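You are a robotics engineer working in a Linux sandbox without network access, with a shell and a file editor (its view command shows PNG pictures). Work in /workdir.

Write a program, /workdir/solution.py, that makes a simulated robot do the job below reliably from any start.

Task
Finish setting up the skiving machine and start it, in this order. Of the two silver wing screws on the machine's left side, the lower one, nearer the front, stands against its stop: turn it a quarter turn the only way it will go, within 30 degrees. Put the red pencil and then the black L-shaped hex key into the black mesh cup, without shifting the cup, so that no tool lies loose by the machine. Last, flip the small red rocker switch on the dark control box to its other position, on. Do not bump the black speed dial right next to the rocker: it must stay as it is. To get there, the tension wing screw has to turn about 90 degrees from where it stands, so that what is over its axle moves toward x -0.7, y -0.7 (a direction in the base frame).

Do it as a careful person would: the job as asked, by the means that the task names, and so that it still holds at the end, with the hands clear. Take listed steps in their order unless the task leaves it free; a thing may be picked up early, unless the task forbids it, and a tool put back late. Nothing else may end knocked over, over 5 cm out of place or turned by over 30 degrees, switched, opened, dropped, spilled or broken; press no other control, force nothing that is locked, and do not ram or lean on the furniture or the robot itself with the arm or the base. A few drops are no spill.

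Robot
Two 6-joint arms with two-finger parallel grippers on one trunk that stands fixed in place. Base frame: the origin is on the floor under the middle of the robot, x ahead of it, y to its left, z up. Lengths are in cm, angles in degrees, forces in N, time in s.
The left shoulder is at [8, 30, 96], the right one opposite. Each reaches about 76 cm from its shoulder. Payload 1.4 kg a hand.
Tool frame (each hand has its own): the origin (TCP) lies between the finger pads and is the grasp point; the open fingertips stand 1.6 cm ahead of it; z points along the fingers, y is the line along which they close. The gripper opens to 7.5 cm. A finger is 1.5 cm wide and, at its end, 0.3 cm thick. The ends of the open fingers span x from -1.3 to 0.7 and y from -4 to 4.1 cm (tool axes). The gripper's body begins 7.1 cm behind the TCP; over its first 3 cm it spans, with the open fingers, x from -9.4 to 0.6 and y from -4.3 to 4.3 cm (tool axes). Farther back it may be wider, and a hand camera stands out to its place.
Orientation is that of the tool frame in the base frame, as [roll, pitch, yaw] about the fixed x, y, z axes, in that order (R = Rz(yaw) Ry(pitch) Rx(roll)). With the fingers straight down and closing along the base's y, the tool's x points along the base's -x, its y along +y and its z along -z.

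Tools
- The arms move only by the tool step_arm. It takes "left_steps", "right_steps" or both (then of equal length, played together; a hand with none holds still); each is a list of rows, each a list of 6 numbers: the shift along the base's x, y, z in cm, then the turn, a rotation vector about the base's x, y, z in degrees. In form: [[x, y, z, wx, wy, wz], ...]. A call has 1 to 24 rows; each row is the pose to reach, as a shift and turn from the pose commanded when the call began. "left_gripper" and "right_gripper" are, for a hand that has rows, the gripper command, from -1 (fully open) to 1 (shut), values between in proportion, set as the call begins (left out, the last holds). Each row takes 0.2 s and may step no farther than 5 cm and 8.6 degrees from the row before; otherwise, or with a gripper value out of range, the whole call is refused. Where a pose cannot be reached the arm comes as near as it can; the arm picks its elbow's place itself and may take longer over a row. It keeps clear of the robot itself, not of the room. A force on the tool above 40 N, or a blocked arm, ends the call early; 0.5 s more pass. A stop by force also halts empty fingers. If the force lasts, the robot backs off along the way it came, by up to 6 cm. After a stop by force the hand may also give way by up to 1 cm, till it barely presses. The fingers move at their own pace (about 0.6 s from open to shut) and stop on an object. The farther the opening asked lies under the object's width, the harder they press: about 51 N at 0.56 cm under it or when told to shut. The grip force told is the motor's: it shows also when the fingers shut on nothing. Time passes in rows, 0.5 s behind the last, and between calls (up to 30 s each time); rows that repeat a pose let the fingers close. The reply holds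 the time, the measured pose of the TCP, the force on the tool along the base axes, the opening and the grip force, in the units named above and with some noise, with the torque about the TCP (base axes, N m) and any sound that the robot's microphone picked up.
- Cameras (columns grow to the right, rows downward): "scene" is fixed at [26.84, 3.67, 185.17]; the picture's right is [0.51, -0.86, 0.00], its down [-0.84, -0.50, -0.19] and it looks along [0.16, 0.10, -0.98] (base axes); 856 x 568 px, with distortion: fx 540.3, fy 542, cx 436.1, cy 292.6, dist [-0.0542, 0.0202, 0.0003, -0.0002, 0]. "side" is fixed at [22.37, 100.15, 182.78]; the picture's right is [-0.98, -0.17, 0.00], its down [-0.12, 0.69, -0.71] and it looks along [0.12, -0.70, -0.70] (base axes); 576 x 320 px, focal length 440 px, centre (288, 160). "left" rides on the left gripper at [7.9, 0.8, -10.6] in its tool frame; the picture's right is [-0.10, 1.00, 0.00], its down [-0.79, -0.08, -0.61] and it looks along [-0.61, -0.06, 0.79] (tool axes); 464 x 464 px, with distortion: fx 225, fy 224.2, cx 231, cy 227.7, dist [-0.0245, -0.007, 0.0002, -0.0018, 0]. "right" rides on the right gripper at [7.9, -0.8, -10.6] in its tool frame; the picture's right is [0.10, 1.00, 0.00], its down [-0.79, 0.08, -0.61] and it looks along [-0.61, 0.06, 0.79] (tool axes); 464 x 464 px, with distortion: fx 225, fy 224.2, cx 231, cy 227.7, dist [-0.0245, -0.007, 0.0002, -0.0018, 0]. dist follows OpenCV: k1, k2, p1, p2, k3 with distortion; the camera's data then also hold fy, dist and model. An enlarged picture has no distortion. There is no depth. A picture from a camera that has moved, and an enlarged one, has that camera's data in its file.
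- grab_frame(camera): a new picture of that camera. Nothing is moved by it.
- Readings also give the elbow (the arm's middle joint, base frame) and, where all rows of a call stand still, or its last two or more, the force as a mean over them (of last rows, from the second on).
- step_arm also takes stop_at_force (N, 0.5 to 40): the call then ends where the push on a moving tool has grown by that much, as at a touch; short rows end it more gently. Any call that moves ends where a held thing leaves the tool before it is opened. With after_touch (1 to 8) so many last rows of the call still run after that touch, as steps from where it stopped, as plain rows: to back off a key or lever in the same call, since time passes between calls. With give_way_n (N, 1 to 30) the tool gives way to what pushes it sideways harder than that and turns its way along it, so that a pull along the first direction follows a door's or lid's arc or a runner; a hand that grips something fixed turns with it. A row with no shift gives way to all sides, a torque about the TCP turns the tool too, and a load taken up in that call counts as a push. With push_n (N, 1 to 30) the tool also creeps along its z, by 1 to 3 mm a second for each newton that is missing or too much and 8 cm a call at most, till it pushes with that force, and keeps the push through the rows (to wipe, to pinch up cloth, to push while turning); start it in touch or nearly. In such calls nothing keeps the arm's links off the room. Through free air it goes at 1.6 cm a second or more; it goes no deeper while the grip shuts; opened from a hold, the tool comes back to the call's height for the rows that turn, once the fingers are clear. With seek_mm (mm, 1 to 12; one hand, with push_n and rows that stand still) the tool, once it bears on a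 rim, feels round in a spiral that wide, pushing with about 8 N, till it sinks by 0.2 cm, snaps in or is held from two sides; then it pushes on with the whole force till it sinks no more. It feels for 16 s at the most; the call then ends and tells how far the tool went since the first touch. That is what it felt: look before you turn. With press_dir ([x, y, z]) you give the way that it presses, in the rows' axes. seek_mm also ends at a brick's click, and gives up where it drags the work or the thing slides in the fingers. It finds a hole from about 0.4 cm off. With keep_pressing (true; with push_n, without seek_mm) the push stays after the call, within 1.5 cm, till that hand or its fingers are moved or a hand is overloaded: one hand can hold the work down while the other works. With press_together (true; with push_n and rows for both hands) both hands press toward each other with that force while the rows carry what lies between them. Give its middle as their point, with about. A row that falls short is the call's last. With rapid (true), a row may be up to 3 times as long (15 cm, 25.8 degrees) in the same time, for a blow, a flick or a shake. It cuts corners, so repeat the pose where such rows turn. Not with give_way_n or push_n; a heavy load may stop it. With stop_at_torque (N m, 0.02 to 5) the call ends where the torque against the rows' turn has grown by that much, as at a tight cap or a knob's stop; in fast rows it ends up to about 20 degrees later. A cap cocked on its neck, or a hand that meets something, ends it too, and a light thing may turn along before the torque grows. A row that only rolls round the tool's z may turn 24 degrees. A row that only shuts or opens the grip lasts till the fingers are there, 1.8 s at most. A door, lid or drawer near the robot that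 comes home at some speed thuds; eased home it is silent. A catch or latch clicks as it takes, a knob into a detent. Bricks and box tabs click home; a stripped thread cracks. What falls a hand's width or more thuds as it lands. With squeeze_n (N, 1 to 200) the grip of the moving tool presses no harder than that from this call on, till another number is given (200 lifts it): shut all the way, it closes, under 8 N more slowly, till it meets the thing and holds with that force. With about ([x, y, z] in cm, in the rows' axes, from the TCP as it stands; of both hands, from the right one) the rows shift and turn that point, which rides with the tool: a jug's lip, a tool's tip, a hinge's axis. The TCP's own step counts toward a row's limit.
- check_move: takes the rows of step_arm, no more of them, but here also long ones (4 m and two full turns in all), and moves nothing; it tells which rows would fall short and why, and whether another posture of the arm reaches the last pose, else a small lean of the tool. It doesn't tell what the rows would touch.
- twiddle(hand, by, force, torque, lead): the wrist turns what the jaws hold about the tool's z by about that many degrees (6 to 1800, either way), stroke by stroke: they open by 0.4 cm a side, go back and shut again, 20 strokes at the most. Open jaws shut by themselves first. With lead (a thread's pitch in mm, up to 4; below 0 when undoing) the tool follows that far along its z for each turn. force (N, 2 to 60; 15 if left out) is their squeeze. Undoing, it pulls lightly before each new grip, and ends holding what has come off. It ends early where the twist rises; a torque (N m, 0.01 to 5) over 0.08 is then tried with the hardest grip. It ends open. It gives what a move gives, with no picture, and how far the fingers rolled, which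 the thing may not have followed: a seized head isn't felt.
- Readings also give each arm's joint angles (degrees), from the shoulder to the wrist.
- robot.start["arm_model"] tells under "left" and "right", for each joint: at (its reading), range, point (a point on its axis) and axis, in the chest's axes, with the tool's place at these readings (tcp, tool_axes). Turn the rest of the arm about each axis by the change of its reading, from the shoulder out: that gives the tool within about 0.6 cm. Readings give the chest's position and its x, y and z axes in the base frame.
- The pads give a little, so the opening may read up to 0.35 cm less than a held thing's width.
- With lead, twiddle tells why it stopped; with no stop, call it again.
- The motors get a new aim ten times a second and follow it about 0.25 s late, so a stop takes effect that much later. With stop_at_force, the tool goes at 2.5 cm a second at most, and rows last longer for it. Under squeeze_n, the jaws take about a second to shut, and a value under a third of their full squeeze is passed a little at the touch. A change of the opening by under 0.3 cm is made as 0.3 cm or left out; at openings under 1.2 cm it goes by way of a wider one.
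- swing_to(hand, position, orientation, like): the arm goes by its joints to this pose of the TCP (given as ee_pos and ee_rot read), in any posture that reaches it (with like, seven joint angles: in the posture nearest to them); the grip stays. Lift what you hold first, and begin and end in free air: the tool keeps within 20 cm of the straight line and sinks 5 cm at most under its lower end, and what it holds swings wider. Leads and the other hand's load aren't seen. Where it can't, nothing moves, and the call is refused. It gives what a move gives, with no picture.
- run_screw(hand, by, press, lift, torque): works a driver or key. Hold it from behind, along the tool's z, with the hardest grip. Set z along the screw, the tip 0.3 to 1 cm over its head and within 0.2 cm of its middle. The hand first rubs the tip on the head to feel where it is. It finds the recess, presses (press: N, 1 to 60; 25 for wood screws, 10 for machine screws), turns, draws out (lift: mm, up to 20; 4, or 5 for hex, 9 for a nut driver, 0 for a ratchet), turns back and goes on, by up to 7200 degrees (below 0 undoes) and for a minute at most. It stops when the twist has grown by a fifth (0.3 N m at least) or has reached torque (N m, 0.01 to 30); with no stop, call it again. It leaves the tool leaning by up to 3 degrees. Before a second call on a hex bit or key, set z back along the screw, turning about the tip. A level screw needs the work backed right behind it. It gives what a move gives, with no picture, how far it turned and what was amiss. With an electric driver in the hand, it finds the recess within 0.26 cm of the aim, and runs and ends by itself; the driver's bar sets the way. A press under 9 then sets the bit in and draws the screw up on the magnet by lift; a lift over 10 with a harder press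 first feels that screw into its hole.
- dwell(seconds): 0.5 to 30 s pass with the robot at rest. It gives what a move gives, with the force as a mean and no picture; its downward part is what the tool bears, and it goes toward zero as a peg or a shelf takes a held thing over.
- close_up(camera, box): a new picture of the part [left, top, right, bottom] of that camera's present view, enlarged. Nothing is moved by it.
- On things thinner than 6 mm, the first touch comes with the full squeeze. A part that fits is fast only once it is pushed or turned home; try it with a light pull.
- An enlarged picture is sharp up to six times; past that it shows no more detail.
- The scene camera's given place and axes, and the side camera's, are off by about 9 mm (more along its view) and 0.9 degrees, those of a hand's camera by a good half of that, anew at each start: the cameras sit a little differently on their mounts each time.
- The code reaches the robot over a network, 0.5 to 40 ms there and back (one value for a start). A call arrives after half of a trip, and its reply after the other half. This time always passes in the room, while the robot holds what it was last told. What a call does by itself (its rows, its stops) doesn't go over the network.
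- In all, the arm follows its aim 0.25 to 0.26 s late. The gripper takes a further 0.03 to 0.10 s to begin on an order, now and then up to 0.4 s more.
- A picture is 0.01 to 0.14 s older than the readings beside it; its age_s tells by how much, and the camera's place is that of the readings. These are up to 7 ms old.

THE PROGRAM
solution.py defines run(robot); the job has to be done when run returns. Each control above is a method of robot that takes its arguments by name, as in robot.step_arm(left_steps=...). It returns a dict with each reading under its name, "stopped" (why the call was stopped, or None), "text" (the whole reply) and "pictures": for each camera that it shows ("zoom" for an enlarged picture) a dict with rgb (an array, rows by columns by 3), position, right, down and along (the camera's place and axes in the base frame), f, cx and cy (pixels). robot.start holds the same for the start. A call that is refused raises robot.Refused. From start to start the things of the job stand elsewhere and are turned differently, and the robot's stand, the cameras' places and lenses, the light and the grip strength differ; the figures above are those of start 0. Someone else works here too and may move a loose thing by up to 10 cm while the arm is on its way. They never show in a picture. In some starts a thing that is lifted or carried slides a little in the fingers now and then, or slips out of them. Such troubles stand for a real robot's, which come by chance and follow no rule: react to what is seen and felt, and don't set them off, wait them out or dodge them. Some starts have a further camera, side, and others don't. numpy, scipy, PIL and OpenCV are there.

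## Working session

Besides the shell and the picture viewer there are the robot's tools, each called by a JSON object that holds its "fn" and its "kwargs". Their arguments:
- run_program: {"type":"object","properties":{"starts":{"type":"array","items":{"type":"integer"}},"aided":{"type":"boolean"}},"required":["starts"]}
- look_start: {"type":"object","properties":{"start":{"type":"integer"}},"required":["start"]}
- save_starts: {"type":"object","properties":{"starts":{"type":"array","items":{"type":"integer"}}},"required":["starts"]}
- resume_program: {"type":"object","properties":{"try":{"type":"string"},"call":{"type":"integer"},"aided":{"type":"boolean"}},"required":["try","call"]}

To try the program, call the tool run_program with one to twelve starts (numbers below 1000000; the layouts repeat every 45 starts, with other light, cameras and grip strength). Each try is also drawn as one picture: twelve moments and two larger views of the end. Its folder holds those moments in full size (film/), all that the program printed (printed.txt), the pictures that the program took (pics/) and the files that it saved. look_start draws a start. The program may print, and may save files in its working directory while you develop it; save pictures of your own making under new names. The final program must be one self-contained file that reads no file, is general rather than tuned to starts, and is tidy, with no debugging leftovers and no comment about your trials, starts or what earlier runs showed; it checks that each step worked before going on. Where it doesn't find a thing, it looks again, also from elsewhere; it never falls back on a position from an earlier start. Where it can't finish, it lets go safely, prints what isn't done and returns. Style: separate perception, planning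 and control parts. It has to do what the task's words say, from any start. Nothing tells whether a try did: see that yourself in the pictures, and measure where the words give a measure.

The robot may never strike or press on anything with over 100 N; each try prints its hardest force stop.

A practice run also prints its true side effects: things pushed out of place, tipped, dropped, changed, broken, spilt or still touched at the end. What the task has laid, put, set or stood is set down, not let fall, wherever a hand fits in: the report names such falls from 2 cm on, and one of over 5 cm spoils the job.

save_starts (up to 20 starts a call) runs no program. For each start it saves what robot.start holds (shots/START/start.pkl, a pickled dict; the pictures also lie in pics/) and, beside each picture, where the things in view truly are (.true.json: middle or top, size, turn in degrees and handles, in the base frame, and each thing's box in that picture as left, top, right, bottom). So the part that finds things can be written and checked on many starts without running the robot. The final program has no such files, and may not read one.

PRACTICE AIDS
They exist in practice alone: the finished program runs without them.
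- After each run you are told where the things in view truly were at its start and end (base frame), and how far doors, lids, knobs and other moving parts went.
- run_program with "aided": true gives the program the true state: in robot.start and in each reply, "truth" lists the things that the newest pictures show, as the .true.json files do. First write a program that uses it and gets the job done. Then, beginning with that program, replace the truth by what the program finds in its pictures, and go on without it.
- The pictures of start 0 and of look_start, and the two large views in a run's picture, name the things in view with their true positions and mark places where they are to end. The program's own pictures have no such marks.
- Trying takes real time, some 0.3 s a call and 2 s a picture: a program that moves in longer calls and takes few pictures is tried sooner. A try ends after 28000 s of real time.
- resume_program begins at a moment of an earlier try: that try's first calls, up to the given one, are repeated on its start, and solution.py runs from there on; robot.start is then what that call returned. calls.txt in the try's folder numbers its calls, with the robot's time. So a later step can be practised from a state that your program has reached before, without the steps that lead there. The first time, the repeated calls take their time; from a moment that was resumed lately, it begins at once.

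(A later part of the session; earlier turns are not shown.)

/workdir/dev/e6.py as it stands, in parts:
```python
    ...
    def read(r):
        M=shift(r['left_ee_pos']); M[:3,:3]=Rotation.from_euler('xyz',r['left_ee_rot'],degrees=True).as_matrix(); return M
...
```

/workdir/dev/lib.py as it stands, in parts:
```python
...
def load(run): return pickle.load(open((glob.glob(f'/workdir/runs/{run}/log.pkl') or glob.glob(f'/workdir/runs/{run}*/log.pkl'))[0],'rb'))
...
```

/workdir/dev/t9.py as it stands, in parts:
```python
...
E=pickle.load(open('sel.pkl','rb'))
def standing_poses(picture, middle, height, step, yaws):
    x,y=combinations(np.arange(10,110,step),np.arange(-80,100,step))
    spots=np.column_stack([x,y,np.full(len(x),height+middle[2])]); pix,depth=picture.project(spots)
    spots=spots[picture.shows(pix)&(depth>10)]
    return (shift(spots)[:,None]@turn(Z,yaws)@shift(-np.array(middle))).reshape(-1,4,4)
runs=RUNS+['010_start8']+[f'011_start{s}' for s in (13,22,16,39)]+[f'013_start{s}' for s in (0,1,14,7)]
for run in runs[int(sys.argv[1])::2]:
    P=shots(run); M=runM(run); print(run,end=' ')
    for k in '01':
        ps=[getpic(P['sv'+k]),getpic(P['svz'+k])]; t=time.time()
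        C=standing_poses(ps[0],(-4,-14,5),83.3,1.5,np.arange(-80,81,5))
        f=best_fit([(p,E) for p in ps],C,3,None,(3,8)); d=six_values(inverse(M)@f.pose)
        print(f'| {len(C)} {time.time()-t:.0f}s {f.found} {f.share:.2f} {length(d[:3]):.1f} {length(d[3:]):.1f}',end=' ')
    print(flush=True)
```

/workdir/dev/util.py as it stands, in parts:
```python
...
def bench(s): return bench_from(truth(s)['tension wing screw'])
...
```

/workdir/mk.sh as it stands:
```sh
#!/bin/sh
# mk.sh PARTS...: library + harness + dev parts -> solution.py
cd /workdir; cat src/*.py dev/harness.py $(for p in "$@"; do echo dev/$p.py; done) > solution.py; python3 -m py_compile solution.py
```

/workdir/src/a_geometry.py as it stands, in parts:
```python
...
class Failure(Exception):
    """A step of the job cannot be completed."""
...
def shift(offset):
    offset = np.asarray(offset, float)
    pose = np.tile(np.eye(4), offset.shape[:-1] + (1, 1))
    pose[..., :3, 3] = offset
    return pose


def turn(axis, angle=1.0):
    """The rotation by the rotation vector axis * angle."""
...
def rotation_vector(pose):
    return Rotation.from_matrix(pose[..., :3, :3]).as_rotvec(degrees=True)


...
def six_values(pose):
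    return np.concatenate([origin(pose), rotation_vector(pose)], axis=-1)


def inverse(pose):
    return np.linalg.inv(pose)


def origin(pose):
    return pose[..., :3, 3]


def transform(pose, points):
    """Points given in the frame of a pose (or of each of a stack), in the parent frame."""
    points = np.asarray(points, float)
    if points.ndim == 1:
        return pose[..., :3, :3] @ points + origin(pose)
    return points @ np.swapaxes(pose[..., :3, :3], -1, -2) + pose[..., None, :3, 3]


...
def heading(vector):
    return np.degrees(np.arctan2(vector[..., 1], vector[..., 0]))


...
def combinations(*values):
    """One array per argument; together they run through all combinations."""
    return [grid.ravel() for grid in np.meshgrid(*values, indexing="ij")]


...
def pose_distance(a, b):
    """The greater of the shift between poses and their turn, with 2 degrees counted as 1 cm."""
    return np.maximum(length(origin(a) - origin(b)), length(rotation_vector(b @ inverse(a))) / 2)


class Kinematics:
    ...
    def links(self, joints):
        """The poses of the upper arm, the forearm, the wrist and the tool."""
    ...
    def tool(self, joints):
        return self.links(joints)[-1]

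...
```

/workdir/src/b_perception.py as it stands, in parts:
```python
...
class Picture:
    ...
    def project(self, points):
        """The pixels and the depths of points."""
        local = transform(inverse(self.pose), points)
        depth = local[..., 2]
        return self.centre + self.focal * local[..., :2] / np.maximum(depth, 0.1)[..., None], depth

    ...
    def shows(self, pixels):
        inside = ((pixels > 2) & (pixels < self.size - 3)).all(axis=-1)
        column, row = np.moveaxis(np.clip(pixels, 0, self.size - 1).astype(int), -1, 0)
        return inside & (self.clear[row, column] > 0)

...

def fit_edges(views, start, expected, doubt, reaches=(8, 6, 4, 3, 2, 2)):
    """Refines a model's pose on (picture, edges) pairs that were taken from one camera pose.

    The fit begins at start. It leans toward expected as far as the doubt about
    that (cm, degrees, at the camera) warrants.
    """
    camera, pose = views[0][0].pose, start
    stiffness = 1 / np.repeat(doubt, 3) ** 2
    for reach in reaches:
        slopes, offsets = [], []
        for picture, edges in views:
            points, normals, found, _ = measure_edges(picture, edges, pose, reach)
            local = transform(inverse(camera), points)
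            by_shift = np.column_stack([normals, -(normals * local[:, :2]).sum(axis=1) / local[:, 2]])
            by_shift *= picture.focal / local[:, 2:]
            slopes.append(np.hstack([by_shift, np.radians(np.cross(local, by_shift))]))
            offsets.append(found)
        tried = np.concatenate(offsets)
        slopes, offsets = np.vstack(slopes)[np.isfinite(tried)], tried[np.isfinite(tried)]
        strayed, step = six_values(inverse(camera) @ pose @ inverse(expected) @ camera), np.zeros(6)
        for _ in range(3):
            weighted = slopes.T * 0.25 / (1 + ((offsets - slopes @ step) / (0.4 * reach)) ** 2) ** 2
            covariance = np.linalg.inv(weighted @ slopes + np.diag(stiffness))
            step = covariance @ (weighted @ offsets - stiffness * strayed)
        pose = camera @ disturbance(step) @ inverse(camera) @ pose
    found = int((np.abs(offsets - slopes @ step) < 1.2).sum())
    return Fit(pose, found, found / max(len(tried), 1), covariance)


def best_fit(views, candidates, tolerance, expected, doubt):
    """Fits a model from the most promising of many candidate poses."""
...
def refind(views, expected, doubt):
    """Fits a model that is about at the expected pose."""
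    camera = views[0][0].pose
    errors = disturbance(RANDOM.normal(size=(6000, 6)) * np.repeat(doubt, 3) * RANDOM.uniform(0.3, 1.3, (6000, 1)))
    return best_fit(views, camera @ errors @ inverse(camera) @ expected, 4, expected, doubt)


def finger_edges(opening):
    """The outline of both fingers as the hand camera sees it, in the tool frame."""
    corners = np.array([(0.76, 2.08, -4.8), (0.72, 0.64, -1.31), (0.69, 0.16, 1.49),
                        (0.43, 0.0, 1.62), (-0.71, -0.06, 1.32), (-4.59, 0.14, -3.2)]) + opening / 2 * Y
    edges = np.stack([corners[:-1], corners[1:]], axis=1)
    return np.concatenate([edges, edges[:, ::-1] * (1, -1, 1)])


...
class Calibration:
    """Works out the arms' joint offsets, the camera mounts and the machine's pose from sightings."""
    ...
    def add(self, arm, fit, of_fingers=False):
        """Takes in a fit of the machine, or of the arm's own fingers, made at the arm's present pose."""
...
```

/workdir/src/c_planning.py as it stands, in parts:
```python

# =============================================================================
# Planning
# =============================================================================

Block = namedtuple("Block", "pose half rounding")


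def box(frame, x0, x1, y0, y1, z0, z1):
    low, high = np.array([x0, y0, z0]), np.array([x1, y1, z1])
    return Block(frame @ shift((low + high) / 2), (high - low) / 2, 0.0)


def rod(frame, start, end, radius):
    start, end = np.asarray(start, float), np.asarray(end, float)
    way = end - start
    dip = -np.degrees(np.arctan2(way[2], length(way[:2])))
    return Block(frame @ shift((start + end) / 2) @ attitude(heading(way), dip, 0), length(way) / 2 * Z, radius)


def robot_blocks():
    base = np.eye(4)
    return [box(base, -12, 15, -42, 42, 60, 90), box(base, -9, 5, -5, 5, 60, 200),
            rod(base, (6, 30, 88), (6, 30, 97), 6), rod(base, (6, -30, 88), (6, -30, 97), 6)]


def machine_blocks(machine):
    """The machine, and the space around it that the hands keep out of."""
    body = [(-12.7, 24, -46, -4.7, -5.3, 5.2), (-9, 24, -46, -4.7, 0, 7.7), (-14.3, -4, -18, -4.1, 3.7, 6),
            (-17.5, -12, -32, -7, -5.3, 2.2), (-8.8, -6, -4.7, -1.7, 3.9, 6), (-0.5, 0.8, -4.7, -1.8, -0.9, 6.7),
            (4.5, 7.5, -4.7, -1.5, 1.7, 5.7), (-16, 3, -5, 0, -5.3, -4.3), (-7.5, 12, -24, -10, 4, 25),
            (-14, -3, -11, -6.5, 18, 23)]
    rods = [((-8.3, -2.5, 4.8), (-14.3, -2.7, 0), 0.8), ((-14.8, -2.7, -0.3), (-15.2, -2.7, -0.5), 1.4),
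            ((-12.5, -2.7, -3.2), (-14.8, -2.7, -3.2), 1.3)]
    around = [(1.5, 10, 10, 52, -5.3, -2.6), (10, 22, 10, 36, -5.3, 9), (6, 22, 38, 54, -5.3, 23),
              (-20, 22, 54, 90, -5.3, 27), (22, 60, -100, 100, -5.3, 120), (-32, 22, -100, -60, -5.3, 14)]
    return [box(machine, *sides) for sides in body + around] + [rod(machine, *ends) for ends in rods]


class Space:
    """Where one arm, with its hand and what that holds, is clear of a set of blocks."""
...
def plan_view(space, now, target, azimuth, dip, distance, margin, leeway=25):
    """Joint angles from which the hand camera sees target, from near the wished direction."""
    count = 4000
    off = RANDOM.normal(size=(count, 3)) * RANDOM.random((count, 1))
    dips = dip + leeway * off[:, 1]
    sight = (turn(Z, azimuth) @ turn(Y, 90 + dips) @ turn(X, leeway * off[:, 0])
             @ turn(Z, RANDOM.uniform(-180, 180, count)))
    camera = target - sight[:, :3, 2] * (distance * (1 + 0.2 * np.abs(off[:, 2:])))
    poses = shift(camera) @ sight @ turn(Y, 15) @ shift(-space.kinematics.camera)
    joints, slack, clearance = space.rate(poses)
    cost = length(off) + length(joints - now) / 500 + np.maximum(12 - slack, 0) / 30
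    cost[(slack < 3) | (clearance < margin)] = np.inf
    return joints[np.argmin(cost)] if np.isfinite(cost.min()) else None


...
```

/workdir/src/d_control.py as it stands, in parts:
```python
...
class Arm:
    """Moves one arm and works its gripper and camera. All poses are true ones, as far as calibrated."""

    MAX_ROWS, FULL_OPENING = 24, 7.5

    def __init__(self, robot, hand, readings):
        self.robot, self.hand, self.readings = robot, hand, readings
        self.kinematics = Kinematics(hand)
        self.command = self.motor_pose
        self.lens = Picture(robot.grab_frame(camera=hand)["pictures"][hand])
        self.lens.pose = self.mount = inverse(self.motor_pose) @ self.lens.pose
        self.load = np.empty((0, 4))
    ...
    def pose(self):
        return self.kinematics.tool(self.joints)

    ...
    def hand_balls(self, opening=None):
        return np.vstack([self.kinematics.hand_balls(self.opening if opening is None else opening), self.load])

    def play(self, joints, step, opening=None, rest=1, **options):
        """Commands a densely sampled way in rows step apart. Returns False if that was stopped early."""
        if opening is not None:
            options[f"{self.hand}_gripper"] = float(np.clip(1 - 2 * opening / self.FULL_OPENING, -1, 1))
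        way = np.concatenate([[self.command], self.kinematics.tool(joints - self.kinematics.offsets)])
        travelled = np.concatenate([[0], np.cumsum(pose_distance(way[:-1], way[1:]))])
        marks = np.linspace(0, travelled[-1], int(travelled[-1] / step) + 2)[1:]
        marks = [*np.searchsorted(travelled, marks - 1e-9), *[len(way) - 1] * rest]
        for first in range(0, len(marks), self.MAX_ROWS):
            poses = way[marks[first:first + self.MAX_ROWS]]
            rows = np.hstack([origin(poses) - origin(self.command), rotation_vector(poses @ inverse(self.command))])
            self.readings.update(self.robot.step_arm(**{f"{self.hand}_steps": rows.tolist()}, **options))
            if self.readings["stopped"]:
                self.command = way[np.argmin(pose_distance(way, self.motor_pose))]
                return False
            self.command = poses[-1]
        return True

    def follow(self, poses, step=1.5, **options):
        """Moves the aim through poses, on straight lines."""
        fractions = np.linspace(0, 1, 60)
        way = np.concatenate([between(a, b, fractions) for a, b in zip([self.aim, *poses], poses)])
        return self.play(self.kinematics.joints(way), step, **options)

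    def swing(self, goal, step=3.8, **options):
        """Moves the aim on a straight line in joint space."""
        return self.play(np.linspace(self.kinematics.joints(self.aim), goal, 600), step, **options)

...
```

View /workdir/v/a.png

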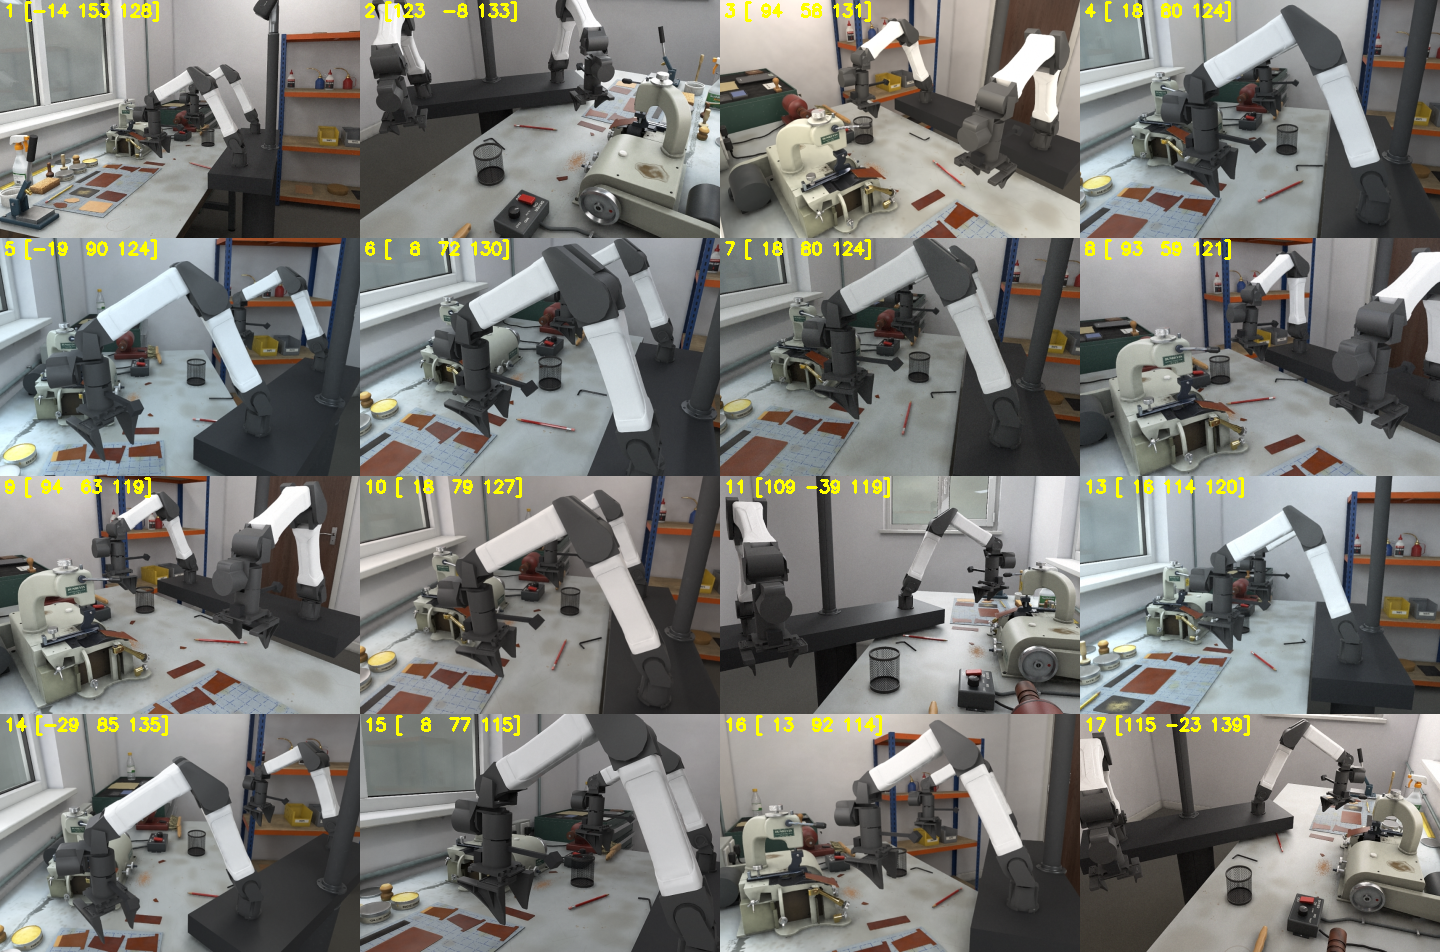

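```bash
cd /workdir && python3 - <<'E'
import pickle,numpy as np
E=(pickle.load(open('dev/sel.pkl','rb'))*100).round().astype(int).reshape(-1,6)
E=E[np.lexsort((E[:,0],-(E[:,1]+E[:,4])//400))]
w=[max(len(str(v)) for v in E[:,i]) for i in range(6)]
rows=['   '.join(' '.join(f'{v:{k}d}' for v,k in zip(e,w)) for e in E[i:i+3]) for i in range(0,len(E),3)]
open('dev/table.txt','w').write('\n'.join(rows))
src='''

# =============================================================================
# The shapes of the things
# =============================================================================

BENCH = 78.0

# The machine's frame has its origin on the tension screw's axle, x toward the back and y to the left.
# Each of its edges is given by two ends (in 0.1 mm); seen from the first, the brighter side is on the right.
MACHINE_EDGES = np.array("""
'''+'\n'.join(rows)+'''
""".split(), float).reshape(-1, 2, 3) / 100
AXLE_HEIGHT = 5.3
MACHINE_MIDDLE = np.array([-4.0, -14.0, 5.0])
COLLAR = np.array([0.0, -0.26, 0.0])
'''
open('src/b0_models.py','w').write(src); print(len(rows[0]))

s=open('src/b_perception.py').read()
s=s.replace('''def finger_edges(opening):''','''def standing_poses(picture, middle, height, step, yaws):
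    """Upright poses at a height that bring a model's middle into the picture."""
    x, y = combinations(np.arange(10, 110, step), np.arange(-80, 100, step))
    spots = np.column_stack([x, y, np.full(len(x), height + middle[2])])
    pixels, depths = picture.project(spots)
    spots = spots[picture.shows(pixels) & (depths > 8)]
    return (shift(spots)[:, None] @ turn(Z, yaws) @ shift(-middle)).reshape(-1, 4, 4)


def search_machine(pictures):
    """Looks for the machine anywhere in pictures whose camera may be well off its given pose."""
    views = [(picture, MACHINE_EDGES) for picture in pictures]
    for error in (0, -6, 6):
        poses = standing_poses(pictures[0], MACHINE_MIDDLE, BENCH + AXLE_HEIGHT + error, 1.5, np.arange(-80, 81, 5))
        fit = best_fit(views, poses, 3, None, (3, 8))
        if is_sound(fit, 120, 0.55):
            return fit
    return None


def finger_edges(opening):''')
s=s.replace('''def fit_edges(views''','''def is_sound(fit, found, share):
    return fit.found >= found and fit.share >= share


def fit_edges(views''')
open('src/b_perception.py','w').write(s)

s=open('src/d_control.py').read()
a=s.index('    def play(');b=s.index('    def follow(')
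s=s[:a]+'''    def play(self, joints, step, opening=None, rest=1, **options):
        """Commands a densely sampled way, in rows at most step apart. Returns False if it was stopped.

        Each call starts and ends gently, since the soft joints overshoot a sudden halt.
        """
        if opening is not None:
            options[f"{self.hand}_gripper"] = float(np.clip(1 - 2 * opening / self.FULL_OPENING, -1, 1))
        way = self.kinematics.tool(joints - self.kinematics.offsets)
        steps = np.maximum(pose_distance(way[:-1], way[1:]), np.abs(np.diff(joints, axis=0)).max(axis=1) / 2)
        travelled = np.concatenate([[0], np.cumsum(steps)])
        legs = int(travelled[-1] / (13 * step)) + 1
        count = int(np.pi / 2 * travelled[-1] / legs / step) + 1
        eased = (1 - np.cos(np.pi * np.minimum(np.arange(1, count + rest + 1) / count, 1))) / 2
        for leg in range(legs):
            poses = way[np.searchsorted(travelled, (leg + eased) / legs * travelled[-1] - 1e-9)]
            rows = np.hstack([origin(poses) - origin(self.command), rotation_vector(poses @ inverse(self.command))])
            self.readings.update(self.robot.step_arm(**{f"{self.hand}_steps": rows.tolist()}, **options))
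            if self.readings["stopped"]:
                self.command = way[np.argmin(pose_distance(way, self.motor_pose))]
                return False
            self.command = poses[-1]
        return True

'''+s[b:]
s=s.replace("MAX_ROWS, FULL_OPENING = 24, 7.5","FULL_OPENING = 7.5").replace("fractions = np.linspace(0, 1, 60)","fractions = np.linspace(0, 1, 150)")
s=s.replace("def swing(self, goal, step=3.8","def swing(self, goal, step=4.0").replace("goal, 600)","goal, 1500)")
open('src/d_control.py','w').write(s)
E
cat > src/e_job.py <<'E'


# =============================================================================
# The job
# =============================================================================

class Job:
    """The steps of the job, and what has been seen so far."""

    PARKED = np.array([-20.0, -10, 68, 78, 90, 0])
    LOOKOUT = np.array([0.0, 12, 46, 78, 90, 0])
    # Views of the machine: target, azimuth (both in its frame), dip, distance and radius.
    LEFT_VIEWS = (((-4, -14, 5), -25, 35, 45, 28), ((-4, -4, 2), -45, 30, 30, 17))
    RIGHT_VIEWS = (((-6, -20, 5), 25, 35, 65, 28), ((-8, -20, 3), 10, 45, 35, 24), ((-8, -20, 5), 45, 25, 45, 26))

    def __init__(self, robot):
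        readings = dict(robot.start)
        self.left, self.right = self.arms = [Arm(robot, hand, readings) for hand in ("left", "right")]
        self.calibration = None

    # --- Getting about ---

    @property
    def machine(self):
        return self.calibration.machine

    def space(self, arm, blocks=None, opening=None):
        """The room that an arm has; without blocks given, it keeps above all that may stand on the bench."""
        other = self.right if arm is self.left else self.left
        fixed = robot_blocks() + arm_blocks(other.kinematics, other.joints) + machine_blocks(self.machine)
        fixed.append(box(np.eye(4), -100, 150, -150, 150, 60, BENCH))
        if blocks is None:
            blocks = [box(self.machine, -100, -20, -100, 5, -AXLE_HEIGHT, 4.7)]
        return Space(arm.kinematics, arm.hand_balls(opening), fixed + blocks)

    def travel(self, arm, joints, space=None, margin=2.5):
        """Takes an arm to joint angles on a free way. Returns False if there is none, or it was stopped."""
        for other in self.arms:
            if other is not arm:
                self.park(other)
        route = None if joints is None else (space or self.space(arm)).route(arm.joints, joints, margin)
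        return route is not None and all(arm.swing(waypoint) for waypoint in route)

    def park(self, arm):
        if np.abs(arm.joints - self.PARKED).max() > 12:
            route = self.space(arm).route(arm.joints, self.PARKED, 2.5)
            if route is None or not all(arm.swing(waypoint) for waypoint in route):
                raise Failure(f"the {arm.hand} arm cannot get clear")

    def face(self, arm, target, azimuth, dip, distance, margin=3):
        """Points an arm's camera at target."""
        if azimuth is None:
            azimuth = heading(target - arm.kinematics.base)
        return self.travel(arm, plan_view(self.space(arm), arm.joints, target, azimuth, dip, distance, margin))

    # --- Finding the machine, and calibrating the arms on it ---

    def get_ready(self):
        for arm in self.arms:
            arm.follow([shift(7 * Z) @ arm.aim], step=3, opening=arm.FULL_OPENING)
            arm.swing(self.PARKED)
        self.find_machine()
        self.calibrate(self.left, self.LEFT_VIEWS)

    def find_machine(self):
        arm = self.left
        for yaw in (-20, 30, -50, 5, 55, -35, 18):
            arm.swing(np.array([yaw, *self.LOOKOUT[1:]]))
            fit = search_machine([arm.look(), arm.look(transform(arm.pose, (-3, 0, 50)), 35)])
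            if fit:
                level = shift([*origin(fit.pose)[:2], BENCH + AXLE_HEIGHT]) @ turn(Z, heading(fit.pose[:3, 0]))
                self.calibration = Calibration(self.arms, level)
                self.calibration.add(arm, fit)
                return
        raise Failure("the machine is nowhere to be seen")

    def sight_fingers(self, arm):
        picture = arm.look(transform(arm.pose, -1.5 * Z), 7.5, hide_fingers=False)
        fit = refind([(picture, finger_edges(arm.opening))], arm.pose, (0.45, 0.3))
        if fit.share > 0.5:
            self.calibration.add(arm, fit, of_fingers=True)

    def sight_machine(self, arm, target, radius, doubt):
        """The machine's pose as the arm's camera sees it from where it is, or None."""
        views = [(picture, MACHINE_EDGES) for picture in (arm.look(target, radius), arm.look())]
        for scale in (1, 2):
            fit = refind(views, self.machine, scale * np.array(doubt))
            if is_sound(fit, 100, 0.47):
                self.calibration.add(arm, fit)
                return fit.pose
        return None

    def calibrate(self, arm, views):
        """Sights the machine from each of the views; where that fails, from beside them."""
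        sightings = 0
        for aside, (target, azimuth, dip, distance, radius) in itertools.product((0, -15, 15), views):
            target = transform(self.machine, target)
            if self.face(arm, target, heading(self.machine[:3, 0]) + azimuth + aside, dip, distance, margin=5):
                self.sight_fingers(arm)
                sightings += self.sight_machine(arm, target, radius, (1.0, 2.5)) is not None
            if sightings == len(views):
                return
        raise Failure(f"the {arm.hand} hand's camera does not make out the machine")
E
python3 - <<'E'
s=open('/workdir/src/c_planning.py').read()
s=s.replace('''def machine_blocks(''','''def arm_blocks(kinematics, joints):
    corners = [origin(link) for link in kinematics.links(joints)]
    return [rod(np.eye(4), start, end, radius) for start, end, radius in zip(corners, corners[1:], (6, 9, 11))]


def machine_blocks(''')
s=s.replace("(distance * (1 + 0.2 * np.abs(off[:, 2:])))","distance * np.exp(0.2 * off[:, 2:])")
open('/workdir/src/c_planning.py','w').write(s)
E
cat > dev/harness.py <<'E'


import pickle,sys,time
LOG=[]; TRUTH={}
np.set_printoptions(precision=2,suppress=True,linewidth=200)
class Spy:
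    "records everything"
    def __init__(s,robot):
        s.r=robot; s.start=robot.start; s.Refused=robot.Refused; s.tag=''; s.last=None; s.note(robot.start)
    def note(s,r):
        for t in r.get('truth') or []: TRUTH[t['name']]=t
    def __getattr__(s,name):
        f=getattr(s.r,name)
        def g(**kw):
            r=f(**kw); fr=sys._getframe(1); st=[]
            while fr and fr.f_code.co_name!='run': st.append(fr.f_code.co_name); fr=fr.f_back
            e=dict(kind=name,tag=s.tag,kw=kw,r={k:v for k,v in r.items() if k!='pictures'},stack=st[::-1])
            if r.get('pictures'): e['pic']=list(r['pictures'].values())[0]; e['read']=s.last; s.note(r)
            else: s.last=e['r']
            LOG.append(e); return r
        return g
_look=Arm.look
def look(self,*a,**k):
    p=_look(self,*a,**k); LOG[-1].update(camera=self.camera,tool=self.pose,clear=np.packbits(p.clear),opening=self.opening); return p
Arm.look=look
def true_machine():
    w=TRUTH['tension wing screw']; a=w['axis']; yaw=np.degrees(np.arctan2(a[1],a[0]))+90
    return shift(w['pivot'])@turn(Z,round(yaw))
def run(robot):
    try: main(Spy(robot))
    finally: pickle.dump(LOG,open('log.pkl','wb'))
E
cat > dev/e8.py <<'E'
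def main(robot):
    J=Job(robot); J.get_ready(); M=true_machine(); LOG.append(dict(kind='M',M=M,tag='M'))
    def rep(A): print(A.hand,A.kinematics.offsets.round(1),six_values(inverse(M)@J.machine).round(2)[[0,1,2,5]],len(J.calibration.sightings))
    rep(J.left); J.calibrate(J.right,J.RIGHT_VIEWS); rep(J.right); rep(J.left)
    def shot(tag,A,*a): robot.tag=tag; A.look(*a); robot.tag=''
    for k,(A,x,y,dip,d) in enumerate(((J.right,50,-15,55,42),(J.right,30,-10,75,32),(J.right,32,-35,70,32),(J.left,30,10,75,32),(J.left,30,35,70,32),(J.left,50,15,55,42))):
        X=np.array([x,y,BENCH])
        if J.face(A,X,None,dip,d): shot(f't{k}',A)
        else: print('no view',k)
    for n in ('pencil','hex key','pen pot'):
        X=np.array(TRUTH[n]['centre']); A=J.left if X[1]>0 else J.right
        for k,(dip,d,r) in enumerate(((70,28,13),(55,20,10))):
            if J.face(A,X,None,dip,d): shot(f'{n[:3].strip()+n[-1]}{k}',A,X,r)
            else: print('no view',n,k)
E
./mk.sh e8
```

```text
105
```

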